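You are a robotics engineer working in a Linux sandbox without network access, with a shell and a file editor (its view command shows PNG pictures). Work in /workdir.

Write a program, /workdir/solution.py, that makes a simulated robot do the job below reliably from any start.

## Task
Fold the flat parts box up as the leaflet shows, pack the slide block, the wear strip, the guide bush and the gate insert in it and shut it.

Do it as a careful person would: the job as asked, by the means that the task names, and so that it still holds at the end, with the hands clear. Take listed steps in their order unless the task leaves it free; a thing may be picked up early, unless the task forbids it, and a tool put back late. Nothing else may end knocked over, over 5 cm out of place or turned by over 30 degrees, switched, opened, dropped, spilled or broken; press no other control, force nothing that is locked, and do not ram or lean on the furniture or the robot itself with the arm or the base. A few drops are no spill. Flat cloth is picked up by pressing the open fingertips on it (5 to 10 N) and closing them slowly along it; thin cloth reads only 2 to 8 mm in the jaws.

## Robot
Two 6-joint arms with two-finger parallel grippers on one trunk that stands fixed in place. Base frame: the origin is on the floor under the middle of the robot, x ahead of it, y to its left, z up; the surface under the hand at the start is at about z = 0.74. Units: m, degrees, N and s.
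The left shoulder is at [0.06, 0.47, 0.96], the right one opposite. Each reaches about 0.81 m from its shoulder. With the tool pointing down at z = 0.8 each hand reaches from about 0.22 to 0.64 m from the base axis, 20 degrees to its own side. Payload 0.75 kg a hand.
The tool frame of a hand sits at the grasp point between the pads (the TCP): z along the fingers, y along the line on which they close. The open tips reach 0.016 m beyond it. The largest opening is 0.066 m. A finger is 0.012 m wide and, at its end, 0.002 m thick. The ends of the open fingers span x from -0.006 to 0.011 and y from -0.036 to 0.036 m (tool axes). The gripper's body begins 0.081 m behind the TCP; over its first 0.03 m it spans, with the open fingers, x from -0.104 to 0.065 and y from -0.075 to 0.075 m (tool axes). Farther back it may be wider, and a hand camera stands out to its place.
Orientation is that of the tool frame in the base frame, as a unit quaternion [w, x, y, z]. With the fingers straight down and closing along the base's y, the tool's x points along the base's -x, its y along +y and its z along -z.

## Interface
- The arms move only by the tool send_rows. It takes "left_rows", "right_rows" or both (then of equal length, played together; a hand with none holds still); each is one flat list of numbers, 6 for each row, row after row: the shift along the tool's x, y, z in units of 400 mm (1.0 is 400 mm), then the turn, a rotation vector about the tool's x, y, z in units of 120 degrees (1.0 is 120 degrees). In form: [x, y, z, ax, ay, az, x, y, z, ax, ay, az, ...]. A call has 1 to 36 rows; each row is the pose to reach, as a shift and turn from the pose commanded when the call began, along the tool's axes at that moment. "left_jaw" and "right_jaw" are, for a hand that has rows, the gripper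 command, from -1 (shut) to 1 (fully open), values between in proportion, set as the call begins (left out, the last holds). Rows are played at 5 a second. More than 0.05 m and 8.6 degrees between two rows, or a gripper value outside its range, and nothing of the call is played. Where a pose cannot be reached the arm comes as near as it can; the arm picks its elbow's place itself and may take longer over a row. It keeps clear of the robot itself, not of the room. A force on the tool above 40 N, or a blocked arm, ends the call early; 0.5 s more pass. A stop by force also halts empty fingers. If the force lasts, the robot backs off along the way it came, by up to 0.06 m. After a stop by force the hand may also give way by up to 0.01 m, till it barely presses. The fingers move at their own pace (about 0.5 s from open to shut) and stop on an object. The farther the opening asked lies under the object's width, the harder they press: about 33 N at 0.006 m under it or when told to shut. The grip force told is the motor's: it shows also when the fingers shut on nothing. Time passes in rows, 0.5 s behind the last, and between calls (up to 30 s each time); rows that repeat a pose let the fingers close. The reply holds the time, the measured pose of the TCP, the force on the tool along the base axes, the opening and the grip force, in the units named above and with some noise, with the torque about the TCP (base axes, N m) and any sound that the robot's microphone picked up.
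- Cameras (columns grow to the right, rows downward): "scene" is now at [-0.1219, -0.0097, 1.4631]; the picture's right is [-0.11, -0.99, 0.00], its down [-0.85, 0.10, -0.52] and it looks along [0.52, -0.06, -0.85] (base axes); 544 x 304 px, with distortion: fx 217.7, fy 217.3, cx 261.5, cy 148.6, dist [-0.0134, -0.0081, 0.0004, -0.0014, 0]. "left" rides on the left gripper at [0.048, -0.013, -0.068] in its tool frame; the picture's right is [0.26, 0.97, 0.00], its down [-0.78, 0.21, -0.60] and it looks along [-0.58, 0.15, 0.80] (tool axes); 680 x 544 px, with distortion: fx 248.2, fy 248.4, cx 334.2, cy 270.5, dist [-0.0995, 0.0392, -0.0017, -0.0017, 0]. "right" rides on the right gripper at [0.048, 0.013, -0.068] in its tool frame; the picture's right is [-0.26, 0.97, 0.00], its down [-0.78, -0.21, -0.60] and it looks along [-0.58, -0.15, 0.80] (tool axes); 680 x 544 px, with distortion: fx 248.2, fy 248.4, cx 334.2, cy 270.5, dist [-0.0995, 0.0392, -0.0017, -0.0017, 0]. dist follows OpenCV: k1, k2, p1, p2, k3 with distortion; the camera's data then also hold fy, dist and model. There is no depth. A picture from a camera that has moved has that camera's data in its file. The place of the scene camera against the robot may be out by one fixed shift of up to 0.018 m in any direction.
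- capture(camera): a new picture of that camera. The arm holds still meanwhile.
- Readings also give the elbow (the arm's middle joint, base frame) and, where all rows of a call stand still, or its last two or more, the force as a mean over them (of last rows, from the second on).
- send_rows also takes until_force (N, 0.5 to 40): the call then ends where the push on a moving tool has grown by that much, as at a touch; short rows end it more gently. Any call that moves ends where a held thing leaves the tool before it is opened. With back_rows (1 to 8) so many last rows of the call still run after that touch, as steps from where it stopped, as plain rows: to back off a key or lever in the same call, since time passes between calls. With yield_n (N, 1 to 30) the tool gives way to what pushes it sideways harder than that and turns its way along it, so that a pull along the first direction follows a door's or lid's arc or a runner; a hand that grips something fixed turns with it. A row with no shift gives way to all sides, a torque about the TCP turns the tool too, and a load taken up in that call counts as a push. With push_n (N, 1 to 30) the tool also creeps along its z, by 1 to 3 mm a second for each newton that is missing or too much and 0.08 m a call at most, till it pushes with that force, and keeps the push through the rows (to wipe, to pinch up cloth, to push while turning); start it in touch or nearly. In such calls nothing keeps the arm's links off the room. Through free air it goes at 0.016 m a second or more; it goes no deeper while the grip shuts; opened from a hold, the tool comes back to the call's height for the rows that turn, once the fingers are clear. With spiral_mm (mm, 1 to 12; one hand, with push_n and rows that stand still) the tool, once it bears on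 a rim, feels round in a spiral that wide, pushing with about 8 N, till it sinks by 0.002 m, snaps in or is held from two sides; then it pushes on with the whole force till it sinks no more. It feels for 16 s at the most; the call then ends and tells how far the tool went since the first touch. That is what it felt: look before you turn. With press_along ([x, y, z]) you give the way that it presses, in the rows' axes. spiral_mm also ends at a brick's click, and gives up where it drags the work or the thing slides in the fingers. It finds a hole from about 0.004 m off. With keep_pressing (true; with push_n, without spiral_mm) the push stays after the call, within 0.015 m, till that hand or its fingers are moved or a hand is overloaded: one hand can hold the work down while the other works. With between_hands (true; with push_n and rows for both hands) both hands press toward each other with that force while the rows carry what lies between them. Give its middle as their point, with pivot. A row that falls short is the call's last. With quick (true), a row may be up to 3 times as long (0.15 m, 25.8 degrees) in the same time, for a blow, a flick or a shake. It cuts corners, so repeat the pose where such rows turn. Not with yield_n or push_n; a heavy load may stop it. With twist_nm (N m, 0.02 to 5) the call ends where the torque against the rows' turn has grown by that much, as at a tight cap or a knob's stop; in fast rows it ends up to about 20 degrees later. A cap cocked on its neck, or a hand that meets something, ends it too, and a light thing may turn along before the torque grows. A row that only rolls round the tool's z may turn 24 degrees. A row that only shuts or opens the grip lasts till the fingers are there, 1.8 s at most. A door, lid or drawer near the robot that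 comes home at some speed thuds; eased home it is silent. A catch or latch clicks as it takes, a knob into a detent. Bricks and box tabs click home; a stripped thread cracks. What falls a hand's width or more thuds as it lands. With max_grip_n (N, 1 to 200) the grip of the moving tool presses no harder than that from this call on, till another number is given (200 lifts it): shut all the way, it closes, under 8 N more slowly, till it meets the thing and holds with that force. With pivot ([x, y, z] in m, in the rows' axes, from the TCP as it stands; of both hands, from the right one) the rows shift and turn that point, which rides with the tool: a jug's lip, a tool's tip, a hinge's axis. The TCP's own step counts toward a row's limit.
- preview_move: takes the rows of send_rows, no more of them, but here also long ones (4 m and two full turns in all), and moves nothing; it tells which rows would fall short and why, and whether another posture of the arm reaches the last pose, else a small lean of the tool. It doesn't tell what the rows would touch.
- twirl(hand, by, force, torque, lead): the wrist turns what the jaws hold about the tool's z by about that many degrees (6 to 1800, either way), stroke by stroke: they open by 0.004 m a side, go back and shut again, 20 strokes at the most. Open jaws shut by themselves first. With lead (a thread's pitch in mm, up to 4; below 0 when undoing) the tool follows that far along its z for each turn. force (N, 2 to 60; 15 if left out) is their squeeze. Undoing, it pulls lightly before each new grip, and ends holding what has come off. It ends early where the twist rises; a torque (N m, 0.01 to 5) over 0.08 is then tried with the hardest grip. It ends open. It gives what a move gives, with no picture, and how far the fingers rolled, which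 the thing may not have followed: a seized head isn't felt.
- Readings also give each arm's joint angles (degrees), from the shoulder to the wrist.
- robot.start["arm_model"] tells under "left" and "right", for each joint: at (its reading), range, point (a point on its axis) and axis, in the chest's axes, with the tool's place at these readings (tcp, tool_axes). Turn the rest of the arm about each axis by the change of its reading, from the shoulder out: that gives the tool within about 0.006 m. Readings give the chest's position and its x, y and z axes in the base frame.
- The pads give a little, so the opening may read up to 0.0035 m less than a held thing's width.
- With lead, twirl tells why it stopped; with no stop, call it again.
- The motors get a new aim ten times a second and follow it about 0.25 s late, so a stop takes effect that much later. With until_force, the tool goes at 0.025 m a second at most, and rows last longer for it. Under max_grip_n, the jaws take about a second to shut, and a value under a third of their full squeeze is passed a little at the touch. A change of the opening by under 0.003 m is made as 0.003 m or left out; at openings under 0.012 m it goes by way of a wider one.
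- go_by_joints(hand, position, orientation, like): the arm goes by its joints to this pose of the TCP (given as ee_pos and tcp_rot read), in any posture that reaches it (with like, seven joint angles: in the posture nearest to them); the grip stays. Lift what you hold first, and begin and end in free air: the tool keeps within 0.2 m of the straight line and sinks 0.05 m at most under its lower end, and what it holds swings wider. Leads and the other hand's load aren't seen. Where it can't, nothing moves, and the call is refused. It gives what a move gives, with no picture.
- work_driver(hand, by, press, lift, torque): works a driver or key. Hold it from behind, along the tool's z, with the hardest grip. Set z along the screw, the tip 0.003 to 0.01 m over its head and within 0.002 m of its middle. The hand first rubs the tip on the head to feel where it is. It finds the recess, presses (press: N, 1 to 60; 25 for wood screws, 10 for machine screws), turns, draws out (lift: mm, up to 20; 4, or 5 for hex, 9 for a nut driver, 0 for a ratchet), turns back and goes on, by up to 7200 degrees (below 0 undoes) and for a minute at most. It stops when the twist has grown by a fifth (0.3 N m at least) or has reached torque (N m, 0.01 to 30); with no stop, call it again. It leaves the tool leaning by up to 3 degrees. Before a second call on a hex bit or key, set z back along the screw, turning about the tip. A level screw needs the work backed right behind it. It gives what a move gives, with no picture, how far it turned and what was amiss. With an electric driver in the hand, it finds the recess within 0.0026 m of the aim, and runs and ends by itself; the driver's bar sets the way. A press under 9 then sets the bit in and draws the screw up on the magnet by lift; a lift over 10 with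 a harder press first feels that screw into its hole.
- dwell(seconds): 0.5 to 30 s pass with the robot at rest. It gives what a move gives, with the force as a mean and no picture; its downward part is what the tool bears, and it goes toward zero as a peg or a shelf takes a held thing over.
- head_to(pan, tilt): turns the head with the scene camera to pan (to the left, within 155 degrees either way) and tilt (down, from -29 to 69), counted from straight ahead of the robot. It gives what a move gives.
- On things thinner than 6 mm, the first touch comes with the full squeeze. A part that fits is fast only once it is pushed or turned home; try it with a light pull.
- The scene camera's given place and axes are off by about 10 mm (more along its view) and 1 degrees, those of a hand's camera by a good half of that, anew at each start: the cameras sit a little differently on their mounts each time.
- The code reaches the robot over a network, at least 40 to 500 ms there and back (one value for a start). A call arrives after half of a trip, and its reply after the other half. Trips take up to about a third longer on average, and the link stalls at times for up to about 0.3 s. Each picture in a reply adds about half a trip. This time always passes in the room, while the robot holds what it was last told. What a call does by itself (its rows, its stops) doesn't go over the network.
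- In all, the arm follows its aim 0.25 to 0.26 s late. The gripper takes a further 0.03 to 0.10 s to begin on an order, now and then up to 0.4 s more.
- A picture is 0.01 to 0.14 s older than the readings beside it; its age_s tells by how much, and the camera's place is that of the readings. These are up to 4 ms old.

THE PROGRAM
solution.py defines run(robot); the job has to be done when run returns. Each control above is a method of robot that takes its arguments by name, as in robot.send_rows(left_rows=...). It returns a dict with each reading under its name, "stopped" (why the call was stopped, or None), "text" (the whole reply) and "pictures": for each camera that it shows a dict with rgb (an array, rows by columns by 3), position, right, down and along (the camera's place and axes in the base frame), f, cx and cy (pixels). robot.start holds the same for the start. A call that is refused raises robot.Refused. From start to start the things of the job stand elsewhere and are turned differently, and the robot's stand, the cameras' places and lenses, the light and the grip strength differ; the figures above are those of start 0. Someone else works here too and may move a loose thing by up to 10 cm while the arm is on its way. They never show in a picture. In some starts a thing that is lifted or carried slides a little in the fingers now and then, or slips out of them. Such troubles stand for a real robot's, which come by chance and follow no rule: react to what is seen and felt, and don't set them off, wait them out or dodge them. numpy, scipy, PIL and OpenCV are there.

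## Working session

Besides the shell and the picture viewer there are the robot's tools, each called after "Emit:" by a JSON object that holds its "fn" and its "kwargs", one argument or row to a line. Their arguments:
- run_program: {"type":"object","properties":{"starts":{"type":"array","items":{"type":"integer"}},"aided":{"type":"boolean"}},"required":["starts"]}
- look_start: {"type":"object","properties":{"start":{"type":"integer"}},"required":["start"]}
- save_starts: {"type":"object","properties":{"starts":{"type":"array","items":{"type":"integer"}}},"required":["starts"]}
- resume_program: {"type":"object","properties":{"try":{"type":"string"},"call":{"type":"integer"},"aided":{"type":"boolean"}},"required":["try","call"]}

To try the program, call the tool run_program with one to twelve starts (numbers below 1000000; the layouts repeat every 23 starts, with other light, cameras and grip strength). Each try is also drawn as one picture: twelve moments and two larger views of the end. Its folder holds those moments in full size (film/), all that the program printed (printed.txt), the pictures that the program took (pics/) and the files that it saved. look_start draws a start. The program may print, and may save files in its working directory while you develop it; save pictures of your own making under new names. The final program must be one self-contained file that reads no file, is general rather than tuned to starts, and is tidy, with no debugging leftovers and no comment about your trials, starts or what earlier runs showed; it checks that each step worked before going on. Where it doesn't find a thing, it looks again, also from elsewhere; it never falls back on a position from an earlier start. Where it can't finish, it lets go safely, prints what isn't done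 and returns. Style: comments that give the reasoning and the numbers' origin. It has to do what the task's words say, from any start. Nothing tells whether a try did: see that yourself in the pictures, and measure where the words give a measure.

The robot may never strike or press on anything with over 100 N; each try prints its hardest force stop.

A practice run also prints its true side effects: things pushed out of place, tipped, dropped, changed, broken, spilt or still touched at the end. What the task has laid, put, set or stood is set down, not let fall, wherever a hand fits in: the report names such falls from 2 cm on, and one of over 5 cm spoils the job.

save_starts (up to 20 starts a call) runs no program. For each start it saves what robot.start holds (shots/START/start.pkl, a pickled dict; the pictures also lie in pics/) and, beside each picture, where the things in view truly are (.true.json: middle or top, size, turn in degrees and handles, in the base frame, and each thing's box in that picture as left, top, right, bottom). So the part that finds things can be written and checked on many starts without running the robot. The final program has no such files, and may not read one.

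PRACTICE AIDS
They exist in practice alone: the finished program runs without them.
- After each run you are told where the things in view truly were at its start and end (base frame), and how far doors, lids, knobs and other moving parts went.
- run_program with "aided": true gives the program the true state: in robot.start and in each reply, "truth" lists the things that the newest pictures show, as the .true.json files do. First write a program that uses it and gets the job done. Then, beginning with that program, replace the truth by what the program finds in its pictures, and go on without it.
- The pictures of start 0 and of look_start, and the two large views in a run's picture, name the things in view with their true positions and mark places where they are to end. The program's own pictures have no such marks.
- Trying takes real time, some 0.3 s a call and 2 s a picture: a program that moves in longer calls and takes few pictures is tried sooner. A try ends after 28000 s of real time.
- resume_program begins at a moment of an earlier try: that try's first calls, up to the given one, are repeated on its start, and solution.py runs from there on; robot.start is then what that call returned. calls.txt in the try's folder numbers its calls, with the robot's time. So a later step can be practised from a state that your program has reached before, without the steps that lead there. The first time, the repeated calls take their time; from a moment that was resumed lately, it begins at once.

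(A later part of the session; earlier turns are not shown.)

```bash
cd /workdir; cat src/a_head.py src/b_box.py src/c_view.py
```

```text
import numpy as np
import cv2
from scipy.ndimage import map_coordinates
from scipy.spatial.transform import Rotation

MM = 0.001
DEG = np.pi / 180
X, Y, Z = np.eye(3)
TABLE = 0.74


class GiveUp(Exception):
    """A step cannot be finished; the text says which."""


# ---------------------------------------------------------------- rigid motions
def unit(v):
    v = np.asarray(v, float)
    return v / np.linalg.norm(v)


def turn(rotvec):
    """Rotation matrix of a rotation vector (Rodrigues)."""
    x, y, z = rotvec
    a = (x * x + y * y + z * z) ** 0.5
    if a < 1e-12:
        return np.eye(3)
    K = np.array([[0, -z, y], [z, 0, -x], [-y, x, 0]]) / a
    return np.eye(3) + np.sin(a) * K + (1 - np.cos(a)) * K @ K


def rotvec_of(R):
    return Rotation.from_matrix(R).as_rotvec()


def pose(R=None, p=(0, 0, 0)):
    T = np.eye(4)
    T[:3, :3] = np.eye(3) if R is None else R
    T[:3, 3] = p
    return T


def inverse(T):
    return pose(T[:3, :3].T, -T[:3, :3].T @ T[:3, 3])


def carry(T, points):
    return np.asarray(points, float) @ T[:3, :3].T + T[:3, 3]


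def nudge(v):
    """Pose of a small shift v[:3] and turn v[3:]."""
    return pose(turn(v[3:]), v[:3])


def about(point, rotvec):
    """Turn about an axis through a point."""
    R = turn(rotvec)
    return pose(R, point - R @ point)


def axes(z, y):
    """Tool axes with the fingers along z, closing as nearly along y as that allows."""
    z = unit(z)
    y = unit(y - z * np.dot(y, z))
    return np.column_stack([np.cross(y, z), y, z])


def wrap(angle):
    return (angle + np.pi) % (2 * np.pi) - np.pi


def least_squares(residuals, x, steps=4, h=1e-5):
    """Gauss-Newton; returns the solution and its covariance."""
    x = np.array(x, float)
    for _ in range(steps):
        r = residuals(x)
        J = np.column_stack([(residuals(x + h * e) - r) / h for e in np.eye(len(x))])
        covariance = np.linalg.inv(J.T @ J)
        x -= covariance @ J.T @ r
    return x, covariance


# ---------------------------------------------------------------- the box
# Box axes: origin on the table under the floor's middle, X to the box's right, Y toward the
# lid. The die-cut outline (mm) was measured on rectified pictures of the flat blank.
CARD = 2.8 * MM


def both_sides(points):
    """Whole outline from its right half."""
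    return points + [(-x, y) for x, y in points[::-1]]


# name: parent, direction away from the crease, the crease's distance along it, convex pieces
PANELS = {
    "floor": (None, None, 0, [both_sides([(91.4, -71.4), (91.4, 71.4)])]),
    "front": ("floor", -Y, 71.4, [both_sides([(91.4, -120.4), (91.4, -71.4)])]),
    "top": ("front", -Y, 120.4, [both_sides([(87, -127.4), (87, -120.4)])]),
    "inner": ("top", -Y, 127.4, [both_sides([(84, -172.5), (87, -127.4)])] + [
        [(s * 34, -175.4), (s * 66, -175.4), (s * 68, -172.5), (s * 32, -172.5)] for s in (1, -1)]),
    "back": ("floor", Y, 71.4, [both_sides([(91.4, 71.4), (91.4, 120.4)])]),
    "lid": ("back", Y, 120.4, [both_sides([(87, 120.4), (87, 253.2)])]),
    "flap": ("lid", Y, 253.2, [both_sides([(81, 253.2), (71, 294)])]),
}
SIDES = {"right": 1, "left": -1}
for _name, _s in SIDES.items():
    for _panel, _parent, _out, _crease, _outline in (
        ("side", "floor", _s * X, 91.4, [(91.4, -68), (141, -68), (141, 68), (91.4, 68)]),
        ("front ear", _name + " side", -Y, 68,
         [(93.5, -126.5), (128.5, -126.5), (139, -107), (139, -68), (93.5, -68)]),
        ("back ear", _name + " side", Y, 68,
         [(94.5, 68), (139, 68), (139, 104), (129, 123.5), (94.5, 123.5)]),
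        ("wing", "lid", _s * X, 87,
         [(87, 125), (96, 128), (106, 137), (116, 152), (126, 171), (126, 231), (87, 247)]),
    ):
        PANELS[f"{_name} {_panel}"] = (_parent, _out, _crease, [[(_s * x, y) for x, y in _outline]])
CREASES = list(PANELS)[1:]
SLOTS = [[(s * 32, -66.5), (s * 68, -66.5), (s * 68, -62.5), (s * 32, -62.5)] for s in (1, -1)]


def crease_line(name):
    """A point on a crease and its axis in the flat blank; a positive turn folds inward."""
    _, out, distance, _ = PANELS[name]
    return out * distance * MM + Z * CARD / 2, np.cross(out, Z)


class Box:
    """Where the box stands and how far each crease is folded (radians)."""

    def __init__(self, x, y, yaw, folds=None):
        self.x, self.y, self.yaw = x, y, yaw
        self.folds = dict.fromkeys(CREASES, 0.0)
        self.folds.update(folds or {})

    def changed(self, folds=None, shift=(0, 0, 0)):
        return Box(self.x + shift[0], self.y + shift[1], self.yaw + shift[2], {**self.folds, **(folds or {})})

    @property
    def frame(self):
        return pose(turn(Z * self.yaw), (self.x, self.y, TABLE))

    def panel_poses(self):
        """For each panel, the motion that takes flat-blank coordinates to the base frame."""
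        poses = {"floor": self.frame}
        for name in CREASES:
            point, axis = crease_line(name)
            poses[name] = poses[PANELS[name][0]] @ about(point, axis * self.folds[name])
        return poses


def anticlockwise(outline):
    P = np.array(outline, float) * MM
    Q = np.roll(P, -1, 0)
    return P if np.sum(P[:, 0] * Q[:, 1] - P[:, 1] * Q[:, 0]) > 0 else P[::-1]


def prism(outline):
    """Planes n.p <= d of a convex piece of card; the first is its white face, the second its brown one."""
    P = anticlockwise(outline)
    E = np.roll(P, -1, 0) - P
    N = np.column_stack([E[:, 1], -E[:, 0], 0 * E[:, 0]]) / np.linalg.norm(E, axis=1)[:, None]
    return np.vstack([Z, -Z, N]), np.r_[CARD, 0, np.sum(N[:, :2] * P, 1)]


def rim_points(outlines, spacing=4 * MM):
    """Points on both rims of the cut edges, with the edge's direction."""
    points, directions = [], []
    for outline in outlines:
        P = anticlockwise(outline)
        for a, b in zip(P, np.roll(P, -1, 0)):
            n = max(1, int(np.linalg.norm(b - a) / spacing))
            for z in (CARD, 0):
                points += [np.r_[a + (b - a) * (k + 0.5) / n, z] for k in range(n)]
                directions += [np.r_[unit(b - a), 0]] * n
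    return np.array(points), np.array(directions)


PRISMS = [(name, *prism(piece)) for name in PANELS for piece in PANELS[name][3]]
RIMS = {name: rim_points(PANELS[name][3] + (SLOTS if name == "floor" else [])) for name in PANELS}
NOTHING, WHITE, BROWN, CUT = range(4)


def cast_rays(poses, origin, rays):
    """What each ray from the origin meets first on the box, and how far away."""
    kind = np.full(len(rays), NOTHING)
    depth = np.full(len(rays), np.inf)
    for name, normals, offsets in PRISMS:
        T = poses[name]
        o, d = T[:3, :3].T @ (origin - T[:3, 3]), rays @ T[:3, :3]
        rate = d @ normals.T
        rate[np.abs(rate) < 1e-9] = 1e-9
        t = (offsets - normals @ o) / rate
        entries = np.where(rate < 0, t, -np.inf)
        entry, leave = entries.max(1), np.where(rate > 0, t, np.inf).min(1)
        hit = (entry < leave) & (entry > 0) & (entry < depth)
        face = np.minimum(entries.argmax(1), 2) + 1
        if name == "floor":
            at = (o + d * np.where(hit, entry, 0)[:, None]) / MM
            (x0, y0), _, (x1, y1), _ = SLOTS[0]
            face[(np.abs(at[:, 0]) > x0) & (np.abs(at[:, 0]) < x1) & (at[:, 1] > y0) & (at[:, 1] < y1)] = CUT
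        kind[hit], depth[hit] = face[hit], entry[hit]
    return kind, depth


# ---------------------------------------------------------------- pictures
class View:
    """One picture with its lens and its camera's pose (x right, y down, z along)."""

    def __init__(self, picture):
        self.rgb = np.asarray(picture["rgb"])
        self.focal = np.array([picture["f"], picture.get("fy", picture["f"])])
        self.centre = np.array([picture["cx"], picture["cy"]])
        self.dist = np.array(picture.get("dist", np.zeros(5)), float)
        R = np.column_stack([picture["right"], picture["down"], picture["along"]])
        self.camera = pose(Rotation.from_matrix(R).as_matrix(), picture["position"])
        smooth = cv2.GaussianBlur(self.rgb.astype(np.float32), (0, 0), 0.7)
        # The card's white face is twice as bright in blue as the wood, its own brown back or its
        # cut edge, whatever the colour cast; so the blue channel carries its outline.
        self.blue = smooth[..., 2]
        # The robot is black: wide dark patches hide the scene and their borders are no card edges.
        brightness = smooth.max(2)
        dark = (brightness < 0.36 * np.percentile(brightness, 92)).astype(np.uint8)
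        dark = cv2.morphologyEx(dark, cv2.MORPH_OPEN, np.ones((9, 9), np.uint8))
        self.hidden = cv2.dilate(dark, np.ones((7, 7), np.uint8)) > 0

    def distort(self, xy):
        k1, k2, p1, p2, k3 = self.dist
        x, y = xy[..., 0], xy[..., 1]
        r2 = x * x + y * y
        gain = 1 + r2 * (k1 + r2 * (k2 + r2 * k3))
        return np.stack([x * gain + 2 * p1 * x * y + p2 * (r2 + 2 * x * x),
                         y * gain + 2 * p2 * x * y + p1 * (r2 + 2 * y * y)], -1)

    def project(self, points, camera=None):
        """Pixels of base-frame points; points behind the camera land far outside the picture."""
        camera = self.camera if camera is None else camera
        c = (np.asarray(points, float) - camera[:3, 3]) @ camera[:3, :3]
        xy = np.clip(c[..., :2] / np.maximum(c[..., 2:], 1e-4), -4, 4)
        return np.where(c[..., 2:] > 1e-4, self.distort(xy) * self.focal + self.centre, -1e4)

    def rays(self, pixels, camera=None):
        camera = self.camera if camera is None else camera
        aim = (np.asarray(pixels, float) - self.centre) / self.focal
        xy = aim.copy()
        for _ in range(25):
            xy += 0.6 * (aim - self.distort(xy))
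        d = np.concatenate([xy, np.ones_like(xy[..., :1])], -1)
        return d / np.linalg.norm(d, axis=-1, keepdims=True) @ camera[:3, :3].T

    def shows(self, pixels, border=3):
        """Which pixels lie in the picture and are not covered by the robot."""
        h, w = self.hidden.shape
        u, v = pixels[..., 0], pixels[..., 1]
        inside = (u >= border) & (v >= border) & (u < w - 1 - border) & (v < h - 1 - border)
        return inside & ~self.hidden[np.clip(v + 0.5, 0, h - 1).astype(int), np.clip(u + 0.5, 0, w - 1).astype(int)]

    def sample(self, image, pixels):
        return map_coordinates(image, [pixels[..., 1], pixels[..., 0]], order=1, mode="nearest")


class Outline:
    """The borders of the white face that a view should show for a supposed box."""

    def __init__(self, view, box):
        self.view = view
        poses = box.panel_poses()
        self.panel = np.concatenate([[k] * len(RIMS[name][0]) for k, name in enumerate(PANELS)])
        self.local = np.vstack([RIMS[name][0] for name in PANELS])
        points = np.vstack([carry(poses[name], RIMS[name][0]) for name in PANELS])
        along = np.vstack([RIMS[name][1] @ poses[name][:3, :3].T for name in PANELS])
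        self.pixels = view.project(points)
        tangent = view.project(points + along * 0.2 * MM) - self.pixels
        self.normals = tangent[:, ::-1] * [1, -1] / (np.linalg.norm(tangent, axis=1)[:, None] + 1e-9)
        self.range = np.linalg.norm(points - view.camera[:3, 3], axis=1)
        self.keep(view.shows(self.pixels))
        beside = np.vstack([self.pixels - 0.4 * self.normals, self.pixels + 0.4 * self.normals])
        kind, depth = cast_rays(poses, view.camera[:3, 3], view.rays(beside))
        kind, depth = kind.reshape(2, -1), depth.reshape(2, -1)
        self.normals[kind[1] == WHITE] *= -1
        self.keep(((kind[0] == WHITE) != (kind[1] == WHITE)) & (depth.min(0) > self.range - 3 * MM))

    def keep(self, chosen):
        for field in ("panel", "local", "pixels", "normals", "range"):
            setattr(self, field, getattr(self, field)[chosen])

    def predicted(self, poses, camera):
        T = np.array([poses[name] for name in PANELS])[self.panel]
        return self.view.project(np.einsum("nij,nj->ni", T[:, :3, :3], self.local) + T[:, :3, 3], camera)

    def snap(self, reach):
        """Move each point along its normal to the best bright-to-dark step within reach pixels."""
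        steps = np.arange(-reach - 1.5, reach + 1.6, 0.5)
        lines = self.pixels[:, None] + steps[:, None] * self.normals[:, None]
        aside = (self.normals[:, ::-1] * [1, -1])[:, None]
        level = sum(self.view.sample(self.view.blue, lines + k * aside) for k in (-1, 0, 1)) / 3
        drop = level[:, :-4] - level[:, 4:]
        contrast = drop / (level[:, :-4] + 10)
        merit = drop * np.exp(-0.5 * (steps[2:-2] / (reach + 1)) ** 2) * self.view.shows(lines[:, 2:-2], 1)
        peak = (drop[:, 1:-1] >= drop[:, :-2]) & (drop[:, 1:-1] >= drop[:, 2:])
        best = np.where(peak, merit[:, 1:-1], -1).argmax(1) + 1
        rows = np.arange(len(best))
        a, b, c = (drop[rows, best + k] for k in (-1, 0, 1))
        self.offset = steps[best + 2] + 0.25 * np.clip((a - c) / np.minimum(a - 2 * b + c, -1e-6), -1, 1)
        self.found = (contrast[rows, best] > 0.09) & (merit[rows, best] > 0) & peak[rows, best - 1]
        self.targets = self.pixels + self.offset[:, None] * self.normals

    def misfit(self, poses, camera):
        return np.sum((self.predicted(poses, camera) - self.targets) * self.normals, 1) * self.found
```

```bash
cd /workdir; cat dev/base0.py dev/kin.py dev/util0.py dev/fit0.py
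```

```text
import numpy as np, cv2, pickle
from scipy.spatial.transform import Rotation as Rot
def quat(q): return Rot.from_quat([q[1],q[2],q[3],q[0]]).as_matrix()
def unit(v):
    v=np.asarray(v,float); return v/np.linalg.norm(v)
def frame(z,y):
    z=unit(z); y=np.asarray(y,float); y=unit(y-z*(y@z)); return np.column_stack([np.cross(y,z),y,z])
class Bot:
    def __init__(s,robot):
        s.r=robot; s.last=robot.start
        s.cmd={h:(np.array(robot.start[h+'_ee_pos']),quat(robot.start[h+'_tcp_rot'])) for h in('left','right')}
    def pose(s,h): return np.array(s.last[h+'_ee_pos']),quat(s.last[h+'_tcp_rot'])
    def move(s,step=0.04,astep=7.5,hold=0,jaw={},opts={},**tg):
        n=1
        for h,(p,R) in tg.items():
            p0,R0=s.cmd[h]
            n=max(n,int(np.ceil(np.linalg.norm(np.array(p)-p0)/step)),int(np.ceil(np.degrees(Rot.from_matrix(R0.T@R).magnitude())/astep)))
        paths={}
        for h,(p,R) in tg.items():
            p0,R0=s.cmd[h]; rv=Rot.from_matrix(R0.T@R).as_rotvec()
            paths[h]=[(p0+(np.array(p)-p0)*k/n,R0@Rot.from_rotvec(rv*k/n).as_matrix()) for k in list(range(1,n+1))+[n]*hold]
        return s.play(paths,jaw,opts)
    def play(s,paths,jaw={},opts={}):
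        n=len(next(iter(paths.values())))
        for a in range(0,n,36):
            kw=dict(opts)
            for h,P in paths.items():
                p0,R0=s.cmd[h]; rows=[]
                for p,R in P[a:a+36]:
                    rows+=list(R0.T@(p-p0)/0.4)+list(np.degrees(Rot.from_matrix(R0.T@R).as_rotvec())/120)
                kw[h+'_rows']=[float(x) for x in rows]
                if h in jaw: kw[h+'_jaw']=jaw[h]
                s.cmd[h]=P[a:a+36][-1]
            s.last=s.r.send_rows(**kw)
            if s.last['stopped']:
                log('STOP',s.last['stopped'])
                for h in paths: s.cmd[h]=s.pose(h)
                break
        return s.last
SH={'left':np.array([.06,.47,.96]),'right':np.array([.06,-.47,.96])}
L1,A1,L2,L3=.3059,np.radians(11.31),.300,.1997
LIM=np.radians([[-175,175],[-104,70],[2,178],[-175,175],[-105,126],[-175,175]])
def Rx(a): c,s=np.cos(a),np.sin(a); return np.array([[1,0,0],[0,c,-s],[0,s,c]])
def Ry(a): c,s=np.cos(a),np.sin(a); return np.array([[c,0,s],[0,1,0],[-s,0,c]])
def Rz(a): c,s=np.cos(a),np.sin(a); return np.array([[c,-s,0],[s,c,0],[0,0,1]])
def fk(h,q,full=False):
    g=1 if h=='right' else -1
    R=Rz(g*q[0]); e=SH[h]+R@Ry(q[1]+A1)@[0,0,L1]
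    R=R@Ry(q[1]+q[2]); w=e+R@[0,0,L2]
    R=R@Rz(g*q[3])@Ry(q[4])@Rz(g*q[5])
    p=w+R[:,2]*L3
    return (p,R,e,w) if full else (p,R)
def ik(h,p,R,flip=False):
    g=1 if h=='right' else -1
    w=np.asarray(p)-R[:,2]*L3-SH[h]; d=np.linalg.norm(w)
    if d>L1+L2-1e-4: return None
    q1=np.arctan2(w[1],w[0]); ang=np.arctan2(np.hypot(w[0],w[1]),w[2])
    a=np.arccos(np.clip((L1*L1+d*d-L2*L2)/(2*L1*d),-1,1)); b=np.arccos(np.clip((L2*L2+d*d-L1*L1)/(2*L2*d),-1,1))
    q2=ang-a-A1; q3=ang+b-q2
    M=(Rz(q1)@Ry(q2+q3)).T@R
    s=-1 if flip else 1
    q5=s*np.arccos(np.clip(M[2,2],-1,1)); q4=np.arctan2(s*M[1,2],s*M[0,2]); q6=np.arctan2(s*M[2,1],-s*M[2,0])
    return np.array([g*q1,q2,q3,g*q4,q5,g*q6])
def margin(q):
    return -99 if q is None else np.degrees(min((q-LIM[:,0]).min(),(LIM[:,1]-q).min()))
def curq(b,h): return np.radians(np.delete(b.last[h+'_joint angles'],2))
def ik_near(h,p,R,q0):
    c=[q for q in (ik(h,p,R),ik(h,p,R,True)) if margin(q)>0]
    return min(c,key=lambda q:np.abs(q-q0).sum()) if c else None
def jpath(h,q0,q1,n=None):
    if n is None:
        P=[fk(h,q0+(q1-q0)*k/20) for k in range(21)]
        m=max(max(np.linalg.norm(a[0]-c[0])/.04,np.degrees(Rot.from_matrix(a[1].T@c[1]).magnitude())/7.5) for a,c in zip(P,P[1:]))
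        return max(1,int(np.ceil(max(m*20,np.degrees(np.abs(q1-q0).max())/9))))
    return [fk(h,q0+(q1-q0)*k/n) for k in range(1,n+1)]
def travel(b,jaw={},flip={},**tg):
    Q={}
    for h,T in tg.items():
        q0=ik_near(h,*b.cmd[h],curq(b,h)); q1=ik(h,*T,flip.get(h,False)); assert margin(q1)>0,(h,q1); Q[h]=(q0,q1)
    n=max(jpath(h,*Q[h]) for h in Q)
    r=b.play({h:jpath(h,*Q[h],n)+[tg[h]]*2 for h in Q},jaw)
    for k in r['text'].split('\n'):
        if 'reach' in k: print(k)
    return r
np.set_printoptions(precision=1,suppress=True,linewidth=200)
LOG=open('log.txt','w')
def log(*a): print(*a,file=LOG); LOG.flush()
SHORT={'right side':'RS','left side':'LS','back wall':'BW','front wall':'FW','wall top':'WT','inner wall':'IW','right back ear':'RBE','left back ear':'LBE','right front ear':'RFE','left front ear':'LFE','lid':'LID','lid flap':'FLAP','right lid wing':'RW','left lid wing':'LW'}
def tstr(r):
    o=[]
    for t in r.get('truth') or []:
        n=t['name'].replace('flat parts box','').strip()
        if n=='': o.insert(0,'box %s y%s t%s'%(t['centre'],t['yaw'],t['tilt']))
        elif 'now' in t and abs(t['now'])>0.5: o.append('%s=%d'%(SHORT[n],t['now']))
    return ' '.join(o)
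def boxT(r):
    t=[t for t in r['truth'] if t['name']=='flat parts box'][0]
    return np.array([t['centre'][0],t['centre'][1],.74]),Rz(np.radians(t['yaw']))
import glob,pickle,sys
for f in sorted(glob.glob('/workdir/src/[abc]_*.py')): exec(open(f).read())
np.set_printoptions(precision=1,suppress=True,linewidth=200)
from PIL import Image
def coarse(v,box):
    o=Outline(v,box); L=cv2.GaussianBlur(np.log(v.blue+10),(0,0),2); best=(-9,None)
    pts=carry(box.frame,o.local)
    for dx in np.arange(-.03,.031,.005):
      for dy in np.arange(-.03,.031,.005):
        for da in np.radians([-6,-3,0,3,6]):
            u=v.project(carry(box.changed(shift=(dx,dy,da)).frame,o.local)); ok=v.shows(u)
            s=np.sum(np.clip(v.sample(L,u-4*o.normals)-v.sample(L,u+4*o.normals),-.5,.5)*ok)
            if s>best[0]: best=(s,(dx,dy,da))
    v.camera=box.frame@inverse(box.changed(shift=best[1]).frame)@v.camera
def pnp(v,box,reaches=(20,14,9,6,4,3,2,2)):
    poses=box.panel_poses()
    for reach in reaches:
        o=Outline(v,box); o.snap(reach); x=np.zeros(6)
        for it in range(3):
            w=1/np.sqrt(1+(o.misfit(poses,v.camera@nudge(x))/(reach/3))**2)
            x,C=least_squares(lambda x:np.r_[o.misfit(poses,v.camera@nudge(x))*w,x[:3]/.01,x[3:]/.05],x,1)
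        v.camera=v.camera@nudge(x)
    o=Outline(v,box); o.snap(2)
    return o,C
def draw(v,o,sc=1):
    im=cv2.resize(v.rgb,None,fx=sc,fy=sc,interpolation=cv2.INTER_CUBIC).copy()
    for u,f,d in zip(o.pixels,o.found,o.offset): cv2.circle(im,tuple(int(round(k)) for k in (u+.5)*sc-.5),1,(0,200,0) if f and abs(d)<1 else (255,0,0),-1)
    return im
```

View /workdir/start0/pics/000_scene.png

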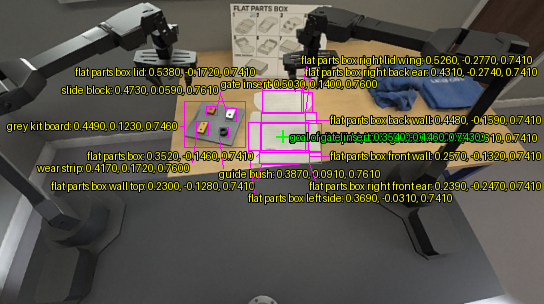

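```bash
cd /workdir; ls runs/012_start0 runs/012_start0/film runs/012_start0/pics | head -60; cat solution.py | tail -50; cat dev/mont.py dev/ortho.py; ls /tmp/*.py /tmp/*.png /tmp/*.pkl
```

```text
runs/012_start0:
calls.txt
film
film.png
log.txt
pics
printed.txt
solution.py

runs/012_start0/film:
00_0s.png
01_7s.png
02_19s.png
03_22s.png
04_28s.png
05_33s.png
06_46s.png
07_46s.png
08_52s.png
09_61s.png
10_74s.png
11_74s.png

runs/012_start0/pics:
000_left.json
000_left.png
000_right.json
000_right.png
000_scene.json
000_scene.png
006_right.json
006_right.png
016_right.json
016_right.png
017_scene.json
017_scene.png
032_right.json
032_right.png
034_scene.json
034_scene.png
044_right.json
044_right.png
045_scene.json
045_scene.png
    return [fk(h,q0+(q1-q0)*k/n) for k in range(1,n+1)]
def travel(b,jaw={},flip={},**tg):
    Q={}
    for h,T in tg.items():
        q0=ik_near(h,*b.cmd[h],curq(b,h)); q1=ik(h,*T,flip.get(h,False)); assert margin(q1)>0,(h,q1); Q[h]=(q0,q1)
    n=max(jpath(h,*Q[h]) for h in Q)
    r=b.play({h:jpath(h,*Q[h],n)+[tg[h]]*2 for h in Q},jaw)
    for k in r['text'].split('\n'):
        if 'reach' in k: print(k)
    return r
np.set_printoptions(precision=1,suppress=True,linewidth=200)
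LOG=open('log.txt','w')
def log(*a): print(*a,file=LOG); LOG.flush()
SHORT={'right side':'RS','left side':'LS','back wall':'BW','front wall':'FW','wall top':'WT','inner wall':'IW','right back ear':'RBE','left back ear':'LBE','right front ear':'RFE','left front ear':'LFE','lid':'LID','lid flap':'FLAP','right lid wing':'RW','left lid wing':'LW'}
def tstr(r):
    o=[]
    for t in r.get('truth') or []:
        n=t['name'].replace('flat parts box','').strip()
        if n=='': o.insert(0,'box %s y%s t%s'%(t['centre'],t['yaw'],t['tilt']))
        elif 'now' in t and abs(t['now'])>0.5: o.append('%s=%d'%(SHORT[n],t['now']))
    return ' '.join(o)
def boxT(r):
    t=[t for t in r['truth'] if t['name']=='flat parts box'][0]
    return np.array([t['centre'][0],t['centre'][1],.74]),Rz(np.radians(t['yaw']))
CAMR={h:Rot.from_matrix(np.column_stack([[0.256*g,0.9667,0.0],[-0.776,0.2055*g,-0.597],[-0.5768,0.1528*g,0.8025]])).as_matrix() for h,g in(('left',1),('right',-1))}
def run(robot):
    b=Bot(robot); o,B=boxT(robot.start); rng=np.random.default_rng(1); out=[]
    D=frame([0,0,-1],[0,1,0])
    park={'left':([.30,.30,1.0],D),'right':([.32,-.45,1.0],D)}
    for h,oth in(('right','left'),('left','right')):
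        travel(b,**{oth:park[oth]}); n=0
        while n<(16 if h=='right' else 12):
            p=o+np.array([rng.uniform(-.1,.12),rng.uniform(-.14,.16),rng.uniform(.07,.16)])
            t=np.radians(rng.uniform(0,55)); az=rng.uniform(-np.pi,np.pi)
            R=Rot.from_rotvec(t*np.array([np.cos(az),np.sin(az),0])).as_matrix()@Rz(rng.uniform(-2,2))@D
            q=ik(h,p,R)
            if margin(q)<10 or q[4]<.35 or q[2]<.45: continue
            _,_,e,w=fk(h,q,True)
            if min(w[0],(p-R[:,2]*.1)[0])<.31 or p[0]<.27: continue
            c=p+R@[.048,0,-.068]; al=R@CAMR[h][:,2]
            d=unit(o+B@[0,.03,0]-c)
            if d@(al-.35*R@CAMR[h][:,1])<.95: continue
            q0=ik_near(h,*b.cmd[h],curq(b,h))
            if np.abs(q-q0).max()>2.2 and rng.random()<.97: continue
            P=jpath(h,q0,q,12)
            if min(x[0][2] for x in P)<.79 or min(x[0][0] for x in P)<.25: continue
            r=travel(b,**{h:(p,R)}); n+=1
            pic=robot.capture(camera=h)['pictures'][h]
            out.append(dict(h=h,q=curq(b,h),qc=q,q0=q0,pose=b.pose(h),pic=pic,box=(o,B)))
    pickle.dump(out,open('cal.pkl','wb'))
import sys
from PIL import Image, ImageDraw
# mont.py out cols scale rot files...
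out,cols,sc,rot=sys.argv[1],int(sys.argv[2]),float(sys.argv[3]),int(sys.argv[4])
ims=[]
for f in sys.argv[5:]:
    im=Image.open(f).convert('RGB')
    if rot and 'scene' not in f and 'film' not in f: im=im.rotate(rot)
    im=im.resize((int(im.width*sc),int(im.height*sc)),Image.LANCZOS)
    ImageDraw.Draw(im).text((3,3),f.split('/')[-1],fill=(255,0,0))
    ims.append(im)
w=max(i.width for i in ims);h=max(i.height for i in ims)
W=Image.new('RGB',(w*cols,h*((len(ims)+cols-1)//cols)))
for k,i in enumerate(ims): W.paste(i,((k%cols)*w,(k//cols)*h))
W.save(out)
import json,numpy as np,cv2
from PIL import Image
def load(f):
    c=json.load(open(f+'.json')); c['rgb']=np.array(Image.open(f+'.png').convert('RGB')); return c
def proj(c,P):
    d=np.asarray(P,float)-c['position']; z=d@c['along']; x=d@c['right']/z; y=d@c['down']/z
    k1,k2,p1,p2,k3=c['dist']; r2=x*x+y*y; g=1+k1*r2+k2*r2*r2
    return np.stack([c['f']*(x*g+2*p1*x*y+p2*(r2+2*x*x))+c['cx'],c['fy']*(y*g+p1*(r2+2*y*y)+2*p2*x*y)+c['cy']],-1)
def ortho(c,ctr,yaw,z,xr=(-.17,.17),yr=(-.22,.33),res=.0004):
    xs=np.arange(*xr,res); ys=np.arange(*yr,res)[::-1]
    X,Y=np.meshgrid(xs,ys); a=np.radians(yaw)
    P=np.stack([ctr[0]+X*np.cos(a)-Y*np.sin(a),ctr[1]+X*np.sin(a)+Y*np.cos(a),X*0+z],-1)
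    uv=proj(c,P).astype(np.float32)
    return cv2.remap(c['rgb'],uv[...,0],uv[...,1],cv2.INTER_CUBIC)
/tmp/a.png
/tmp/b.png
/tmp/cal0.pkl
/tmp/cal1.pkl
/tmp/cal6.pkl
/tmp/exp.py
/tmp/lay.py
/tmp/t.py
```

View /workdir/runs/012_start0/film.png

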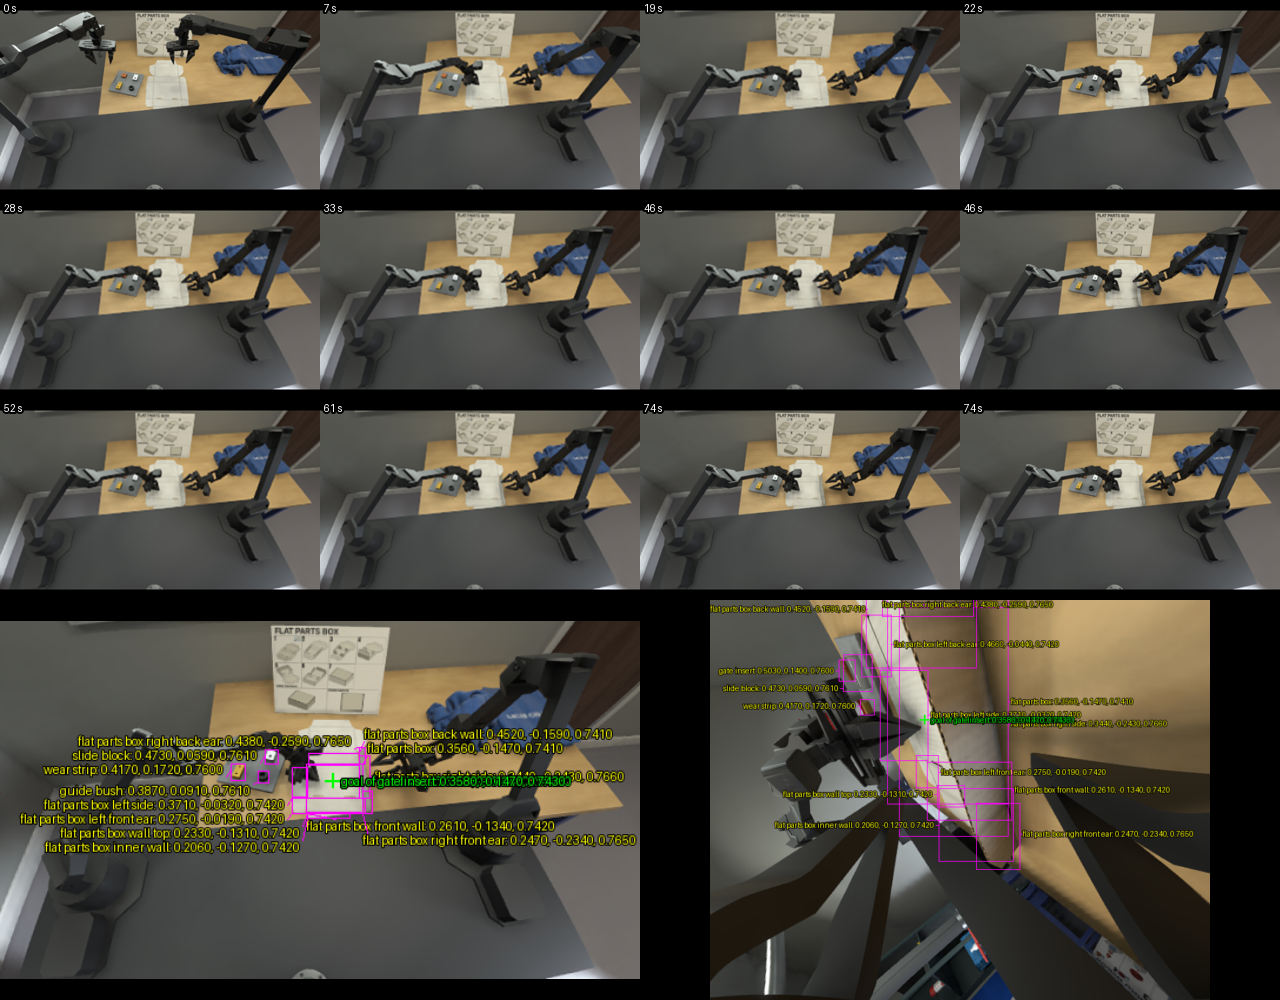

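```bash
cd /workdir; sed -n '/^def run/,$p' runs/012_start0/solution.py; cat runs/012_start0/log.txt; cat runs/012_start0/printed.txt | tail -30; cat /tmp/lay.py; python3 /tmp/lay.py
```

```text
def run(robot):
    t0=time.time()
    b=Bot(robot); o,B=boxT(robot.start)
    E={'left':np.zeros(3),'right':np.zeros(3)}
    OFF={'left':np.array((0.004,0,0.016)),'right':np.array((0.004,0.035,0.016))}
    def W(p): return o+B@np.array(p)/1000
    def tool(h,tip,z,y):
        R=frame(B@np.array(z,float),B@np.array(y,float)); return W(tip+E[h])-R@OFF[h],R
    def got(h):
        p,R=b.pose(h); return B.T@(p+R@OFF[h]-o)*1000-E[h]
    def rep(tag,h):
        pc,Rc=b.cmd[h]
        log(tag,h[0],'cmd',B.T@(pc+Rc@OFF[h]-o)*1000-E[h],'got',got(h),'F',B.T@b.last.get(h+'_mean force',b.last[h+'_force']),tstr(b.last)[30:],'dq',np.degrees(curq(b,h)-ik_near(h,pc,Rc,curq(b,h))),'%.0f/%.0f'%(time.time()-t0,b.last['time']))
    def cap(): robot.capture(camera='right');robot.capture(camera='scene')
    zl=[.7,-.1,-.75]; yl=[0,1,0]
    def Rt(x,z,a=55):
        a=np.radians(a); return tool('right',[x,0,z],[-np.sin(a),0,-np.cos(a)],[np.cos(a),0,-np.sin(a)])
    travel(b,left=tool('left',[-50,0,80],zl,yl),right=Rt(165,80),jaw={'left':-1,'right':1})
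    b.move(left=tool('left',[-50,0,35],zl,yl),right=Rt(165,25))
    E['left'][2]=13.5; E['right'][:]=(5,0,-5.6)
    b.move(left=tool('left',[-50,0,5],zl,yl),right=Rt(155,2),step=.01)
    b.move(left=tool('left',[-55,-3,-14],zl,yl),right=Rt(150,-5),step=.005,hold=1)
    robot.capture(camera='right')
    def arc(r,a0,a1,back=0):
        P=[]
        for a in np.radians(np.linspace(a0,a1,max(2,int(abs(a1-a0)/6)+1))): P.append(Rt(91+r*np.cos(a)+back*np.sin(a),r*np.sin(a)-back*np.cos(a)+1))
        return P
    b.move(right=Rt(134,-4),step=.005); rep('in','right')
    for a in (15,30,45):
        b.play({'right':arc(43,a-15,a)}); rep('lift','right')
    b.move(right=Rt(160,35),step=.01,hold=1); rep('rel','right')
    b.move(right=Rt(150,-2),step=.015);b.move(right=Rt(125,-2),step=.01); rep('under','right'); cap()
    for a in (60,90,110,130,150):
        b.move(right=Rt(125,25),step=.02)
        b.play({'right':arc(40,35,a)}); rep('fold','right')
        if a==130: cap()
        b.play({'right':arc(40,a,35)}); rep('  rel','right')
    robot.dwell(seconds=10); b.move(right=Rt(150,30),step=.01); rep('  later','right'); cap()
in r cmd [134.   0.  -4.] got [142.4   9.6   0.6] F [15.  -4.4 11.7] 8.0 t0 dq [-2.2 -0.7  0.2  0.2  0.4 -0.2] 14/13
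lift r cmd [132.5  -0.   12.1] got [141.5   8.7   7.1] F [ 11.3   4.1 -11. ] 8.0 t0 RS=5 dq [-2.   1.2 -0.6  0.4 -0.2 -0.4] 16/14
lift r cmd [128.2  -0.   22.5] got [138.4   9.8  18.5] F [10.4  4.8 -9.8] 8.0 t0 RS=19 dq [-2.2  0.8 -0.4  0.5 -0.3 -0.3] 17/16
lift r cmd [121.4  -0.   31.4] got [131.6  10.3  30.5] F [11.5  5.  -4.6] 8.0 t0 RS=35 dq [-2.3  0.3 -0.2  0.2 -0.2 -0.2] 19/17
rel r cmd [160.  -0.  35.] got [156.7   0.4  33.8] F [-1.1  5.1 -8.4] 8.0 t0 RS=12 dq [ 0.7  0.6 -0.3  0.9 -0.  -0.1] 21/19
under r cmd [125.   0.  -2.] got [123.1  -0.6   1.4] F [ 3.2 -3.7  5.7] 8.0 t0 RS=14 dq [ 0.2 -0.5  0.3  0.5  0.5 -0.5] 24/21
fold r cmd [111.    0.   35.6] got [119.    0.1  29.2] F [  8.4  -0.6 -10.5] 7.0 t3 RS=38 LS=2 BW=0 dq [-1.3  1.1  0.1 -0.2 -0.1 -0.2] 30/25
  rel r cmd [123.8  -0.   23.9] got [121.6   1.5  25.6] F [0.2 0.2 3.2] 7.0 t3 RS=30 LS=2 BW=0 dq [ 0.4 -0.2 -0.3  0.3 -0.2 -0.1] 32/27
fold r cmd [91. -0. 41.] got [97.5  0.6 35.5] F [ 5.7 -0.  -7.7] 7.0 t1 RS=83 LS=1 dq [-1.1  0.9  0.2  0.   0.  -0.6] 37/30
  rel r cmd [123.8  -0.   23.9] got [120.5   4.7  28.4] F [-1.1  2.   3.5] 7.0 t0 RS=48 LS=1 dq [ 0.4 -0.7 -0.5  0.4 -0.1  0.2] 40/33
fold r cmd [77.3  0.  38.6] got [79.4  1.2 41.3] F [ 5.5 -4.2  4.4] 8.0 t0 RS=110 LS=1 dq [-0.4 -0.6  0.4  0.1  0.2 -0.3] 45/38
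  rel r cmd [123.8  -0.   23.9] got [119.4   3.3  27.8] F [0.2 1.5 3.7] 8.0 t0 RS=55 LS=1 dq [ 0.7 -0.5 -0.5  0.6 -0.1 -0.1] 49/41
fold r cmd [65.3 -0.  31.6] got [67.2  1.4 36. ] F [ 6.1 -4.3  5.8] 8.0 t0 RS=128 LS=1 dq [-0.5 -0.8  0.5  0.   0.1  0.1] 55/46
  rel r cmd [123.8  -0.   23.9] got [119.9   4.   27.6] F [-2.2  0.1  4.1] 8.0 t0 RS=68 LS=1 dq [ 0.4 -0.4 -0.5  0.6 -0.  -0. ] 61/51
fold r cmd [56.4  0.  21. ] got [59.1  0.7 27.1] F [12.3 -8.4 16.6] 7.0 t0 RS=143 LS=1 RFE=-17 dq [-0.7 -1.1  0.6 -0.5  0.4  0.7] 68/56
  rel r cmd [123.8  -0.   23.9] got [119.5   4.   28.6] F [-1.7  1.8  3.3] 7.0 t0 RS=77 LS=1 RFE=-8 dq [ 0.5 -0.6 -0.4  0.5 -0.1  0.1] 73/61
  later r cmd [150.  -0.  30.] got [146.6   1.6  28.7] F [ -1.7   5.6 -10.2] 7.0 t0 RS=77 LS=1 RFE=-8 dq [ 0.6  0.6 -0.6  0.7  0.  -0.2] 85/73
import json,glob
for s in range(23):
    T={}
    for c in ['scene','right','left']:
        for t in json.load(open(f'shots/{s}/pics/000_{c}.true.json'))['things']:
            T.setdefault(t['name'],t)
    print('---',s)
    for n,t in T.items():
        if 'moves' in t: continue
        print('  ',n,t.get('centre',t.get('top')),t.get('size'),t.get('yaw'))
--- 0
   flat parts box [0.352, -0.146, 0.741] [0.183, 0.143, 0.003] -98.0
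   slide block [0.473, 0.059, 0.761] [0.05, 0.032, 0.018] 160.0
   flat parts box inside [0.354, -0.146, 0.743] [0.156, 0.106] -98.0
   wear strip [0.417, 0.172, 0.76] [0.054, 0.028, 0.016] 160.0
   guide bush [0.387, 0.091, 0.761] [0.036, 0.036, 0.018] 160.0
   gate insert [0.503, 0.14, 0.76] [0.034, 0.034, 0.017] 160.0
   grey kit board [0.449, 0.123, 0.746] [0.19, 0.2, 0.012] 160.0
--- 1
   flat parts box [0.305, -0.108, 0.741] [0.183, 0.143, 0.003] -106.0
   slide block [0.406, 0.195, 0.761] [0.05, 0.032, 0.018] -115.0
   flat parts box inside [0.306, -0.109, 0.743] [0.156, 0.106] -106.0
   wear strip [0.289, 0.149, 0.76] [0.054, 0.028, 0.016] -115.0
   guide bush [0.367, 0.112, 0.761] [0.036, 0.036, 0.018] -115.0
   gate insert [0.328, 0.232, 0.76] [0.034, 0.034, 0.017] -115.0
   grey kit board [0.34, 0.177, 0.746] [0.19, 0.2, 0.012] -115.0
--- 2
   flat parts box [0.43, -0.099, 0.741] [0.183, 0.143, 0.003] 174.0
   slide block [0.47, 0.193, 0.761] [0.05, 0.032, 0.018] -179.0
   flat parts box inside [0.43, -0.101, 0.743] [0.156, 0.106] 174.0
   wear strip [0.376, 0.278, 0.76] [0.054, 0.028, 0.016] -179.0
   guide bush [0.378, 0.191, 0.761] [0.036, 0.036, 0.018] -179.0
   gate insert [0.468, 0.28, 0.76] [0.034, 0.034, 0.017] -179.0
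   grey kit board [0.424, 0.244, 0.746] [0.19, 0.2, 0.012] -179.0
--- 3
   flat parts box [0.325, -0.174, 0.741] [0.183, 0.143, 0.003] -169.0
   slide block [0.336, 0.225, 0.761] [0.05, 0.032, 0.018] -7.0
   flat parts box inside [0.326, -0.175, 0.743] [0.156, 0.106] -169.0
   wear strip [0.417, 0.127, 0.76] [0.054, 0.028, 0.016] -7.0
   guide bush [0.427, 0.214, 0.761] [0.036, 0.036, 0.018] -7.0
   gate insert [0.326, 0.138, 0.76] [0.034, 0.034, 0.017] -7.0
   grey kit board [0.375, 0.168, 0.746] [0.19, 0.2, 0.012] -7.0
--- 4
   flat parts box [0.297, -0.092, 0.741] [0.183, 0.143, 0.003] -109.0
   slide block [0.428, 0.096, 0.761] [0.05, 0.032, 0.018] 103.0
   flat parts box inside [0.299, -0.092, 0.743] [0.156, 0.106] -109.0
   wear strip [0.492, 0.205, 0.76] [0.054, 0.028, 0.016] 103.0
   guide bush [0.407, 0.185, 0.761] [0.036, 0.036, 0.018] 103.0
   gate insert [0.513, 0.116, 0.76] [0.034, 0.034, 0.017] 103.0
   grey kit board [0.469, 0.152, 0.746] [0.19, 0.2, 0.012] 103.0
--- 5
   flat parts box [0.422, -0.258, 0.741] [0.183, 0.143, 0.003] -113.0
   slide block [0.325, 0.043, 0.761] [0.05, 0.032, 0.018] 69.0
   flat parts box inside [0.424, -0.258, 0.743] [0.156, 0.106] -113.0
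   wear strip [0.439, 0.098, 0.76] [0.054, 0.028, 0.016] 69.0
   guide bush [0.357, 0.129, 0.761] [0.036, 0.036, 0.018] 69.0
   gate insert [0.406, 0.012, 0.76] [0.034, 0.034, 0.017] 69.0
   grey kit board [0.389, 0.067, 0.746] [0.19, 0.2, 0.012] 69.0
--- 6
   flat parts box [0.327, -0.175, 0.741] [0.183, 0.143, 0.003] -97.0
   slide block [0.417, 0.053, 0.761] [0.05, 0.032, 0.018] -180.0
   flat parts box inside [0.328, -0.176, 0.743] [0.156, 0.106] -97.0
   wear strip [0.325, 0.14, 0.76] [0.054, 0.028, 0.016] -180.0
   guide bush [0.325, 0.053, 0.761] [0.036, 0.036, 0.018] -180.0
   gate insert [0.417, 0.14, 0.76] [0.034, 0.034, 0.017] -180.0
   grey kit board [0.372, 0.105, 0.746] [0.19, 0.2, 0.012] -180.0
--- 7
   flat parts box [0.357, -0.249, 0.741] [0.183, 0.143, 0.003] 162.0
   slide block [0.431, 0.041, 0.761] [0.05, 0.032, 0.018] 107.0
   flat parts box inside [0.357, -0.25, 0.743] [0.156, 0.106] 162.0
   wear strip [0.486, 0.154, 0.76] [0.054, 0.028, 0.016] 107.0
   guide bush [0.403, 0.128, 0.761] [0.036, 0.036, 0.018] 107.0
   gate insert [0.514, 0.066, 0.76] [0.034, 0.034, 0.017] 107.0
   grey kit board [0.467, 0.099, 0.746] [0.19, 0.2, 0.012] 107.0
--- 8
   flat parts box [0.445, -0.307, 0.741] [0.183, 0.143, 0.003] -167.0
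   slide block [0.335, 0.089, 0.761] [0.05, 0.032, 0.018] 17.0
   flat parts box inside [0.446, -0.308, 0.743] [0.156, 0.106] -167.0
   wear strip [0.448, 0.032, 0.76] [0.054, 0.028, 0.016] 17.0
   guide bush [0.423, 0.115, 0.761] [0.036, 0.036, 0.018] 17.0
   gate insert [0.36, 0.006, 0.76] [0.034, 0.034, 0.017] 17.0
   grey kit board [0.393, 0.052, 0.746] [0.19, 0.2, 0.012] 17.0
--- 9
   flat parts box [0.322, -0.237, 0.741] [0.183, 0.143, 0.003] -104.0
   slide block [0.408, 0.134, 0.761] [0.05, 0.032, 0.018] 5.0
   flat parts box inside [0.324, -0.237, 0.743] [0.156, 0.106] -104.0
   wear strip [0.507, 0.056, 0.76] [0.054, 0.028, 0.016] 5.0
   guide bush [0.499, 0.143, 0.761] [0.036, 0.036, 0.018] 5.0
   gate insert [0.416, 0.047, 0.76] [0.034, 0.034, 0.017] 5.0
--- 10
   flat parts box [0.304, -0.189, 0.741] [0.183, 0.143, 0.003] -120.0
   slide block [0.443, 0.187, 0.761] [0.05, 0.032, 0.018] -21.0
   flat parts box inside [0.305, -0.19, 0.743] [0.156, 0.106] -120.0
   wear strip [0.498, 0.074, 0.76] [0.054, 0.028, 0.016] -21.0
   guide bush [0.529, 0.155, 0.761] [0.036, 0.036, 0.018] -21.0
   gate insert [0.412, 0.106, 0.76] [0.034, 0.034, 0.017] -21.0
--- 11
   flat parts box [0.381, -0.136, 0.741] [0.183, 0.143, 0.003] -107.0
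   slide block [0.448, 0.199, 0.761] [0.05, 0.032, 0.018] 10.0
   flat parts box inside [0.383, -0.137, 0.743] [0.156, 0.106] -107.0
   wear strip [0.553, 0.129, 0.76] [0.054, 0.028, 0.016] 10.0
   guide bush [0.538, 0.215, 0.761] [0.036, 0.036, 0.018] 10.0
   gate insert [0.462, 0.113, 0.76] [0.034, 0.034, 0.017] 10.0
--- 12
   flat parts box [0.294, -0.097, 0.741] [0.183, 0.143, 0.003] 159.0
   slide block [0.511, 0.241, 0.761] [0.05, 0.032, 0.018] -121.0
   flat parts box inside [0.293, -0.099, 0.743] [0.156, 0.106] 159.0
   wear strip [0.389, 0.207, 0.76] [0.054, 0.028, 0.016] -121.0
   guide bush [0.463, 0.162, 0.761] [0.036, 0.036, 0.018] -121.0
   gate insert [0.436, 0.286, 0.76] [0.034, 0.034, 0.017] -121.0
   grey kit board [0.443, 0.229, 0.746] [0.19, 0.2, 0.012] -121.0
--- 13
   flat parts box [0.348, -0.2, 0.741] [0.183, 0.143, 0.003] -130.0
   slide block [0.484, 0.074, 0.761] [0.05, 0.032, 0.018] -133.0
   flat parts box inside [0.349, -0.201, 0.743] [0.156, 0.106] -130.0
   wear strip [0.357, 0.067, 0.76] [0.054, 0.028, 0.016] -133.0
   guide bush [0.421, 0.007, 0.761] [0.036, 0.036, 0.018] -133.0
   gate insert [0.42, 0.134, 0.76] [0.034, 0.034, 0.017] -133.0
   grey kit board [0.415, 0.077, 0.746] [0.19, 0.2, 0.012] -133.0
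--- 14
   flat parts box [0.396, -0.147, 0.741] [0.183, 0.143, 0.003] -107.0
   slide block [0.434, 0.126, 0.761] [0.05, 0.032, 0.018] 90.0
   flat parts box inside [0.398, -0.148, 0.743] [0.156, 0.106] -107.0
   wear strip [0.521, 0.218, 0.76] [0.054, 0.028, 0.016] 90.0
   guide bush [0.434, 0.218, 0.761] [0.036, 0.036, 0.018] 90.0
   gate insert [0.521, 0.126, 0.76] [0.034, 0.034, 0.017] 90.0
--- 15
   flat parts box [0.423, -0.075, 0.741] [0.183, 0.143, 0.003] -166.0
   slide block [0.492, 0.29, 0.761] [0.05, 0.032, 0.018] -84.0
   flat parts box inside [0.423, -0.076, 0.743] [0.156, 0.106] -166.0
   wear strip [0.415, 0.19, 0.76] [0.054, 0.028, 0.016] -84.0
   guide bush [0.502, 0.199, 0.761] [0.036, 0.036, 0.018] -84.0
   gate insert [0.405, 0.281, 0.76] [0.034, 0.034, 0.017] -84.0
   grey kit board [0.445, 0.24, 0.746] [0.19, 0.2, 0.012] -84.0
--- 16
   flat parts box [0.489, -0.229, 0.741] [0.183, 0.143, 0.003] 142.0
   slide block [0.517, 0.026, 0.761] [0.05, 0.032, 0.018] 160.0
   flat parts box inside [0.488, -0.23, 0.743] [0.156, 0.106] 142.0
   wear strip [0.46, 0.139, 0.76] [0.054, 0.028, 0.016] 160.0
   guide bush [0.431, 0.058, 0.761] [0.036, 0.036, 0.018] 160.0
   gate insert [0.547, 0.108, 0.76] [0.034, 0.034, 0.017] 160.0
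   grey kit board [0.492, 0.091, 0.746] [0.19, 0.2, 0.012] 160.0
--- 17
   flat parts box [0.513, -0.172, 0.741] [0.183, 0.143, 0.003] 169.0
   slide block [0.559, 0.169, 0.761] [0.05, 0.032, 0.018] -170.0
   flat parts box inside [0.512, -0.174, 0.743] [0.156, 0.106] 169.0
   wear strip [0.453, 0.237, 0.76] [0.054, 0.028, 0.016] -170.0
   guide bush [0.469, 0.152, 0.761] [0.036, 0.036, 0.018] -170.0
   gate insert [0.543, 0.254, 0.76] [0.034, 0.034, 0.017] -170.0
   grey kit board [0.505, 0.211, 0.746] [0.19, 0.2, 0.012] -170.0
--- 18
   flat parts box [0.332, -0.125, 0.741] [0.183, 0.143, 0.003] -91.0
   slide block [0.401, 0.233, 0.761] [0.05, 0.032, 0.018] -32.0
   flat parts box inside [0.334, -0.125, 0.743] [0.156, 0.106] -91.0
   wear strip [0.434, 0.111, 0.76] [0.054, 0.028, 0.016] -32.0
   guide bush [0.479, 0.185, 0.761] [0.036, 0.036, 0.018] -32.0
   gate insert [0.355, 0.159, 0.76] [0.034, 0.034, 0.017] -32.0
--- 19
   flat parts box [0.294, -0.247, 0.741] [0.183, 0.143, 0.003] -63.0
   slide block [0.456, 0.166, 0.761] [0.05, 0.032, 0.018] -58.0
   flat parts box inside [0.296, -0.246, 0.743] [0.156, 0.106] -63.0
   wear strip [0.43, 0.042, 0.76] [0.054, 0.028, 0.016] -58.0
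   guide bush [0.504, 0.088, 0.761] [0.036, 0.036, 0.018] -58.0
   gate insert [0.382, 0.12, 0.76] [0.034, 0.034, 0.017] -58.0
   grey kit board [0.435, 0.1, 0.746] [0.19, 0.2, 0.012] -58.0
--- 20
   flat parts box [0.339, -0.151, 0.741] [0.183, 0.143, 0.003] -79.0
   slide block [0.481, 0.127, 0.761] [0.05, 0.032, 0.018] -177.0
   flat parts box inside [0.341, -0.15, 0.743] [0.156, 0.106] -79.0
   wear strip [0.384, 0.209, 0.76] [0.054, 0.028, 0.016] -177.0
   guide bush [0.389, 0.122, 0.761] [0.036, 0.036, 0.018] -177.0
   gate insert [0.476, 0.214, 0.76] [0.034, 0.034, 0.017] -177.0
--- 21
   flat parts box [0.315, -0.232, 0.741] [0.183, 0.143, 0.003] -71.0
   slide block [0.499, 0.037, 0.761] [0.05, 0.032, 0.018] 163.0
   flat parts box inside [0.317, -0.232, 0.743] [0.156, 0.106] -71.0
   wear strip [0.436, 0.147, 0.76] [0.054, 0.028, 0.016] 163.0
   guide bush [0.411, 0.063, 0.761] [0.036, 0.036, 0.018] 163.0
   gate insert [0.524, 0.12, 0.76] [0.034, 0.034, 0.017] 163.0
   grey kit board [0.471, 0.1, 0.746] [0.19, 0.2, 0.012] 163.0
--- 22
   flat parts box [0.38, -0.129, 0.741] [0.183, 0.143, 0.003] -104.0
   slide block [0.464, 0.238, 0.761] [0.05, 0.032, 0.018] -55.0
   flat parts box inside [0.382, -0.129, 0.743] [0.156, 0.106] -104.0
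   wear strip [0.445, 0.112, 0.76] [0.054, 0.028, 0.016] -55.0
   guide bush [0.516, 0.162, 0.761] [0.036, 0.036, 0.018] -55.0
   gate insert [0.393, 0.188, 0.76] [0.034, 0.034, 0.017] -55.0
   grey kit board [0.447, 0.171, 0.746] [0.19, 0.2, 0.012] -55.0
```

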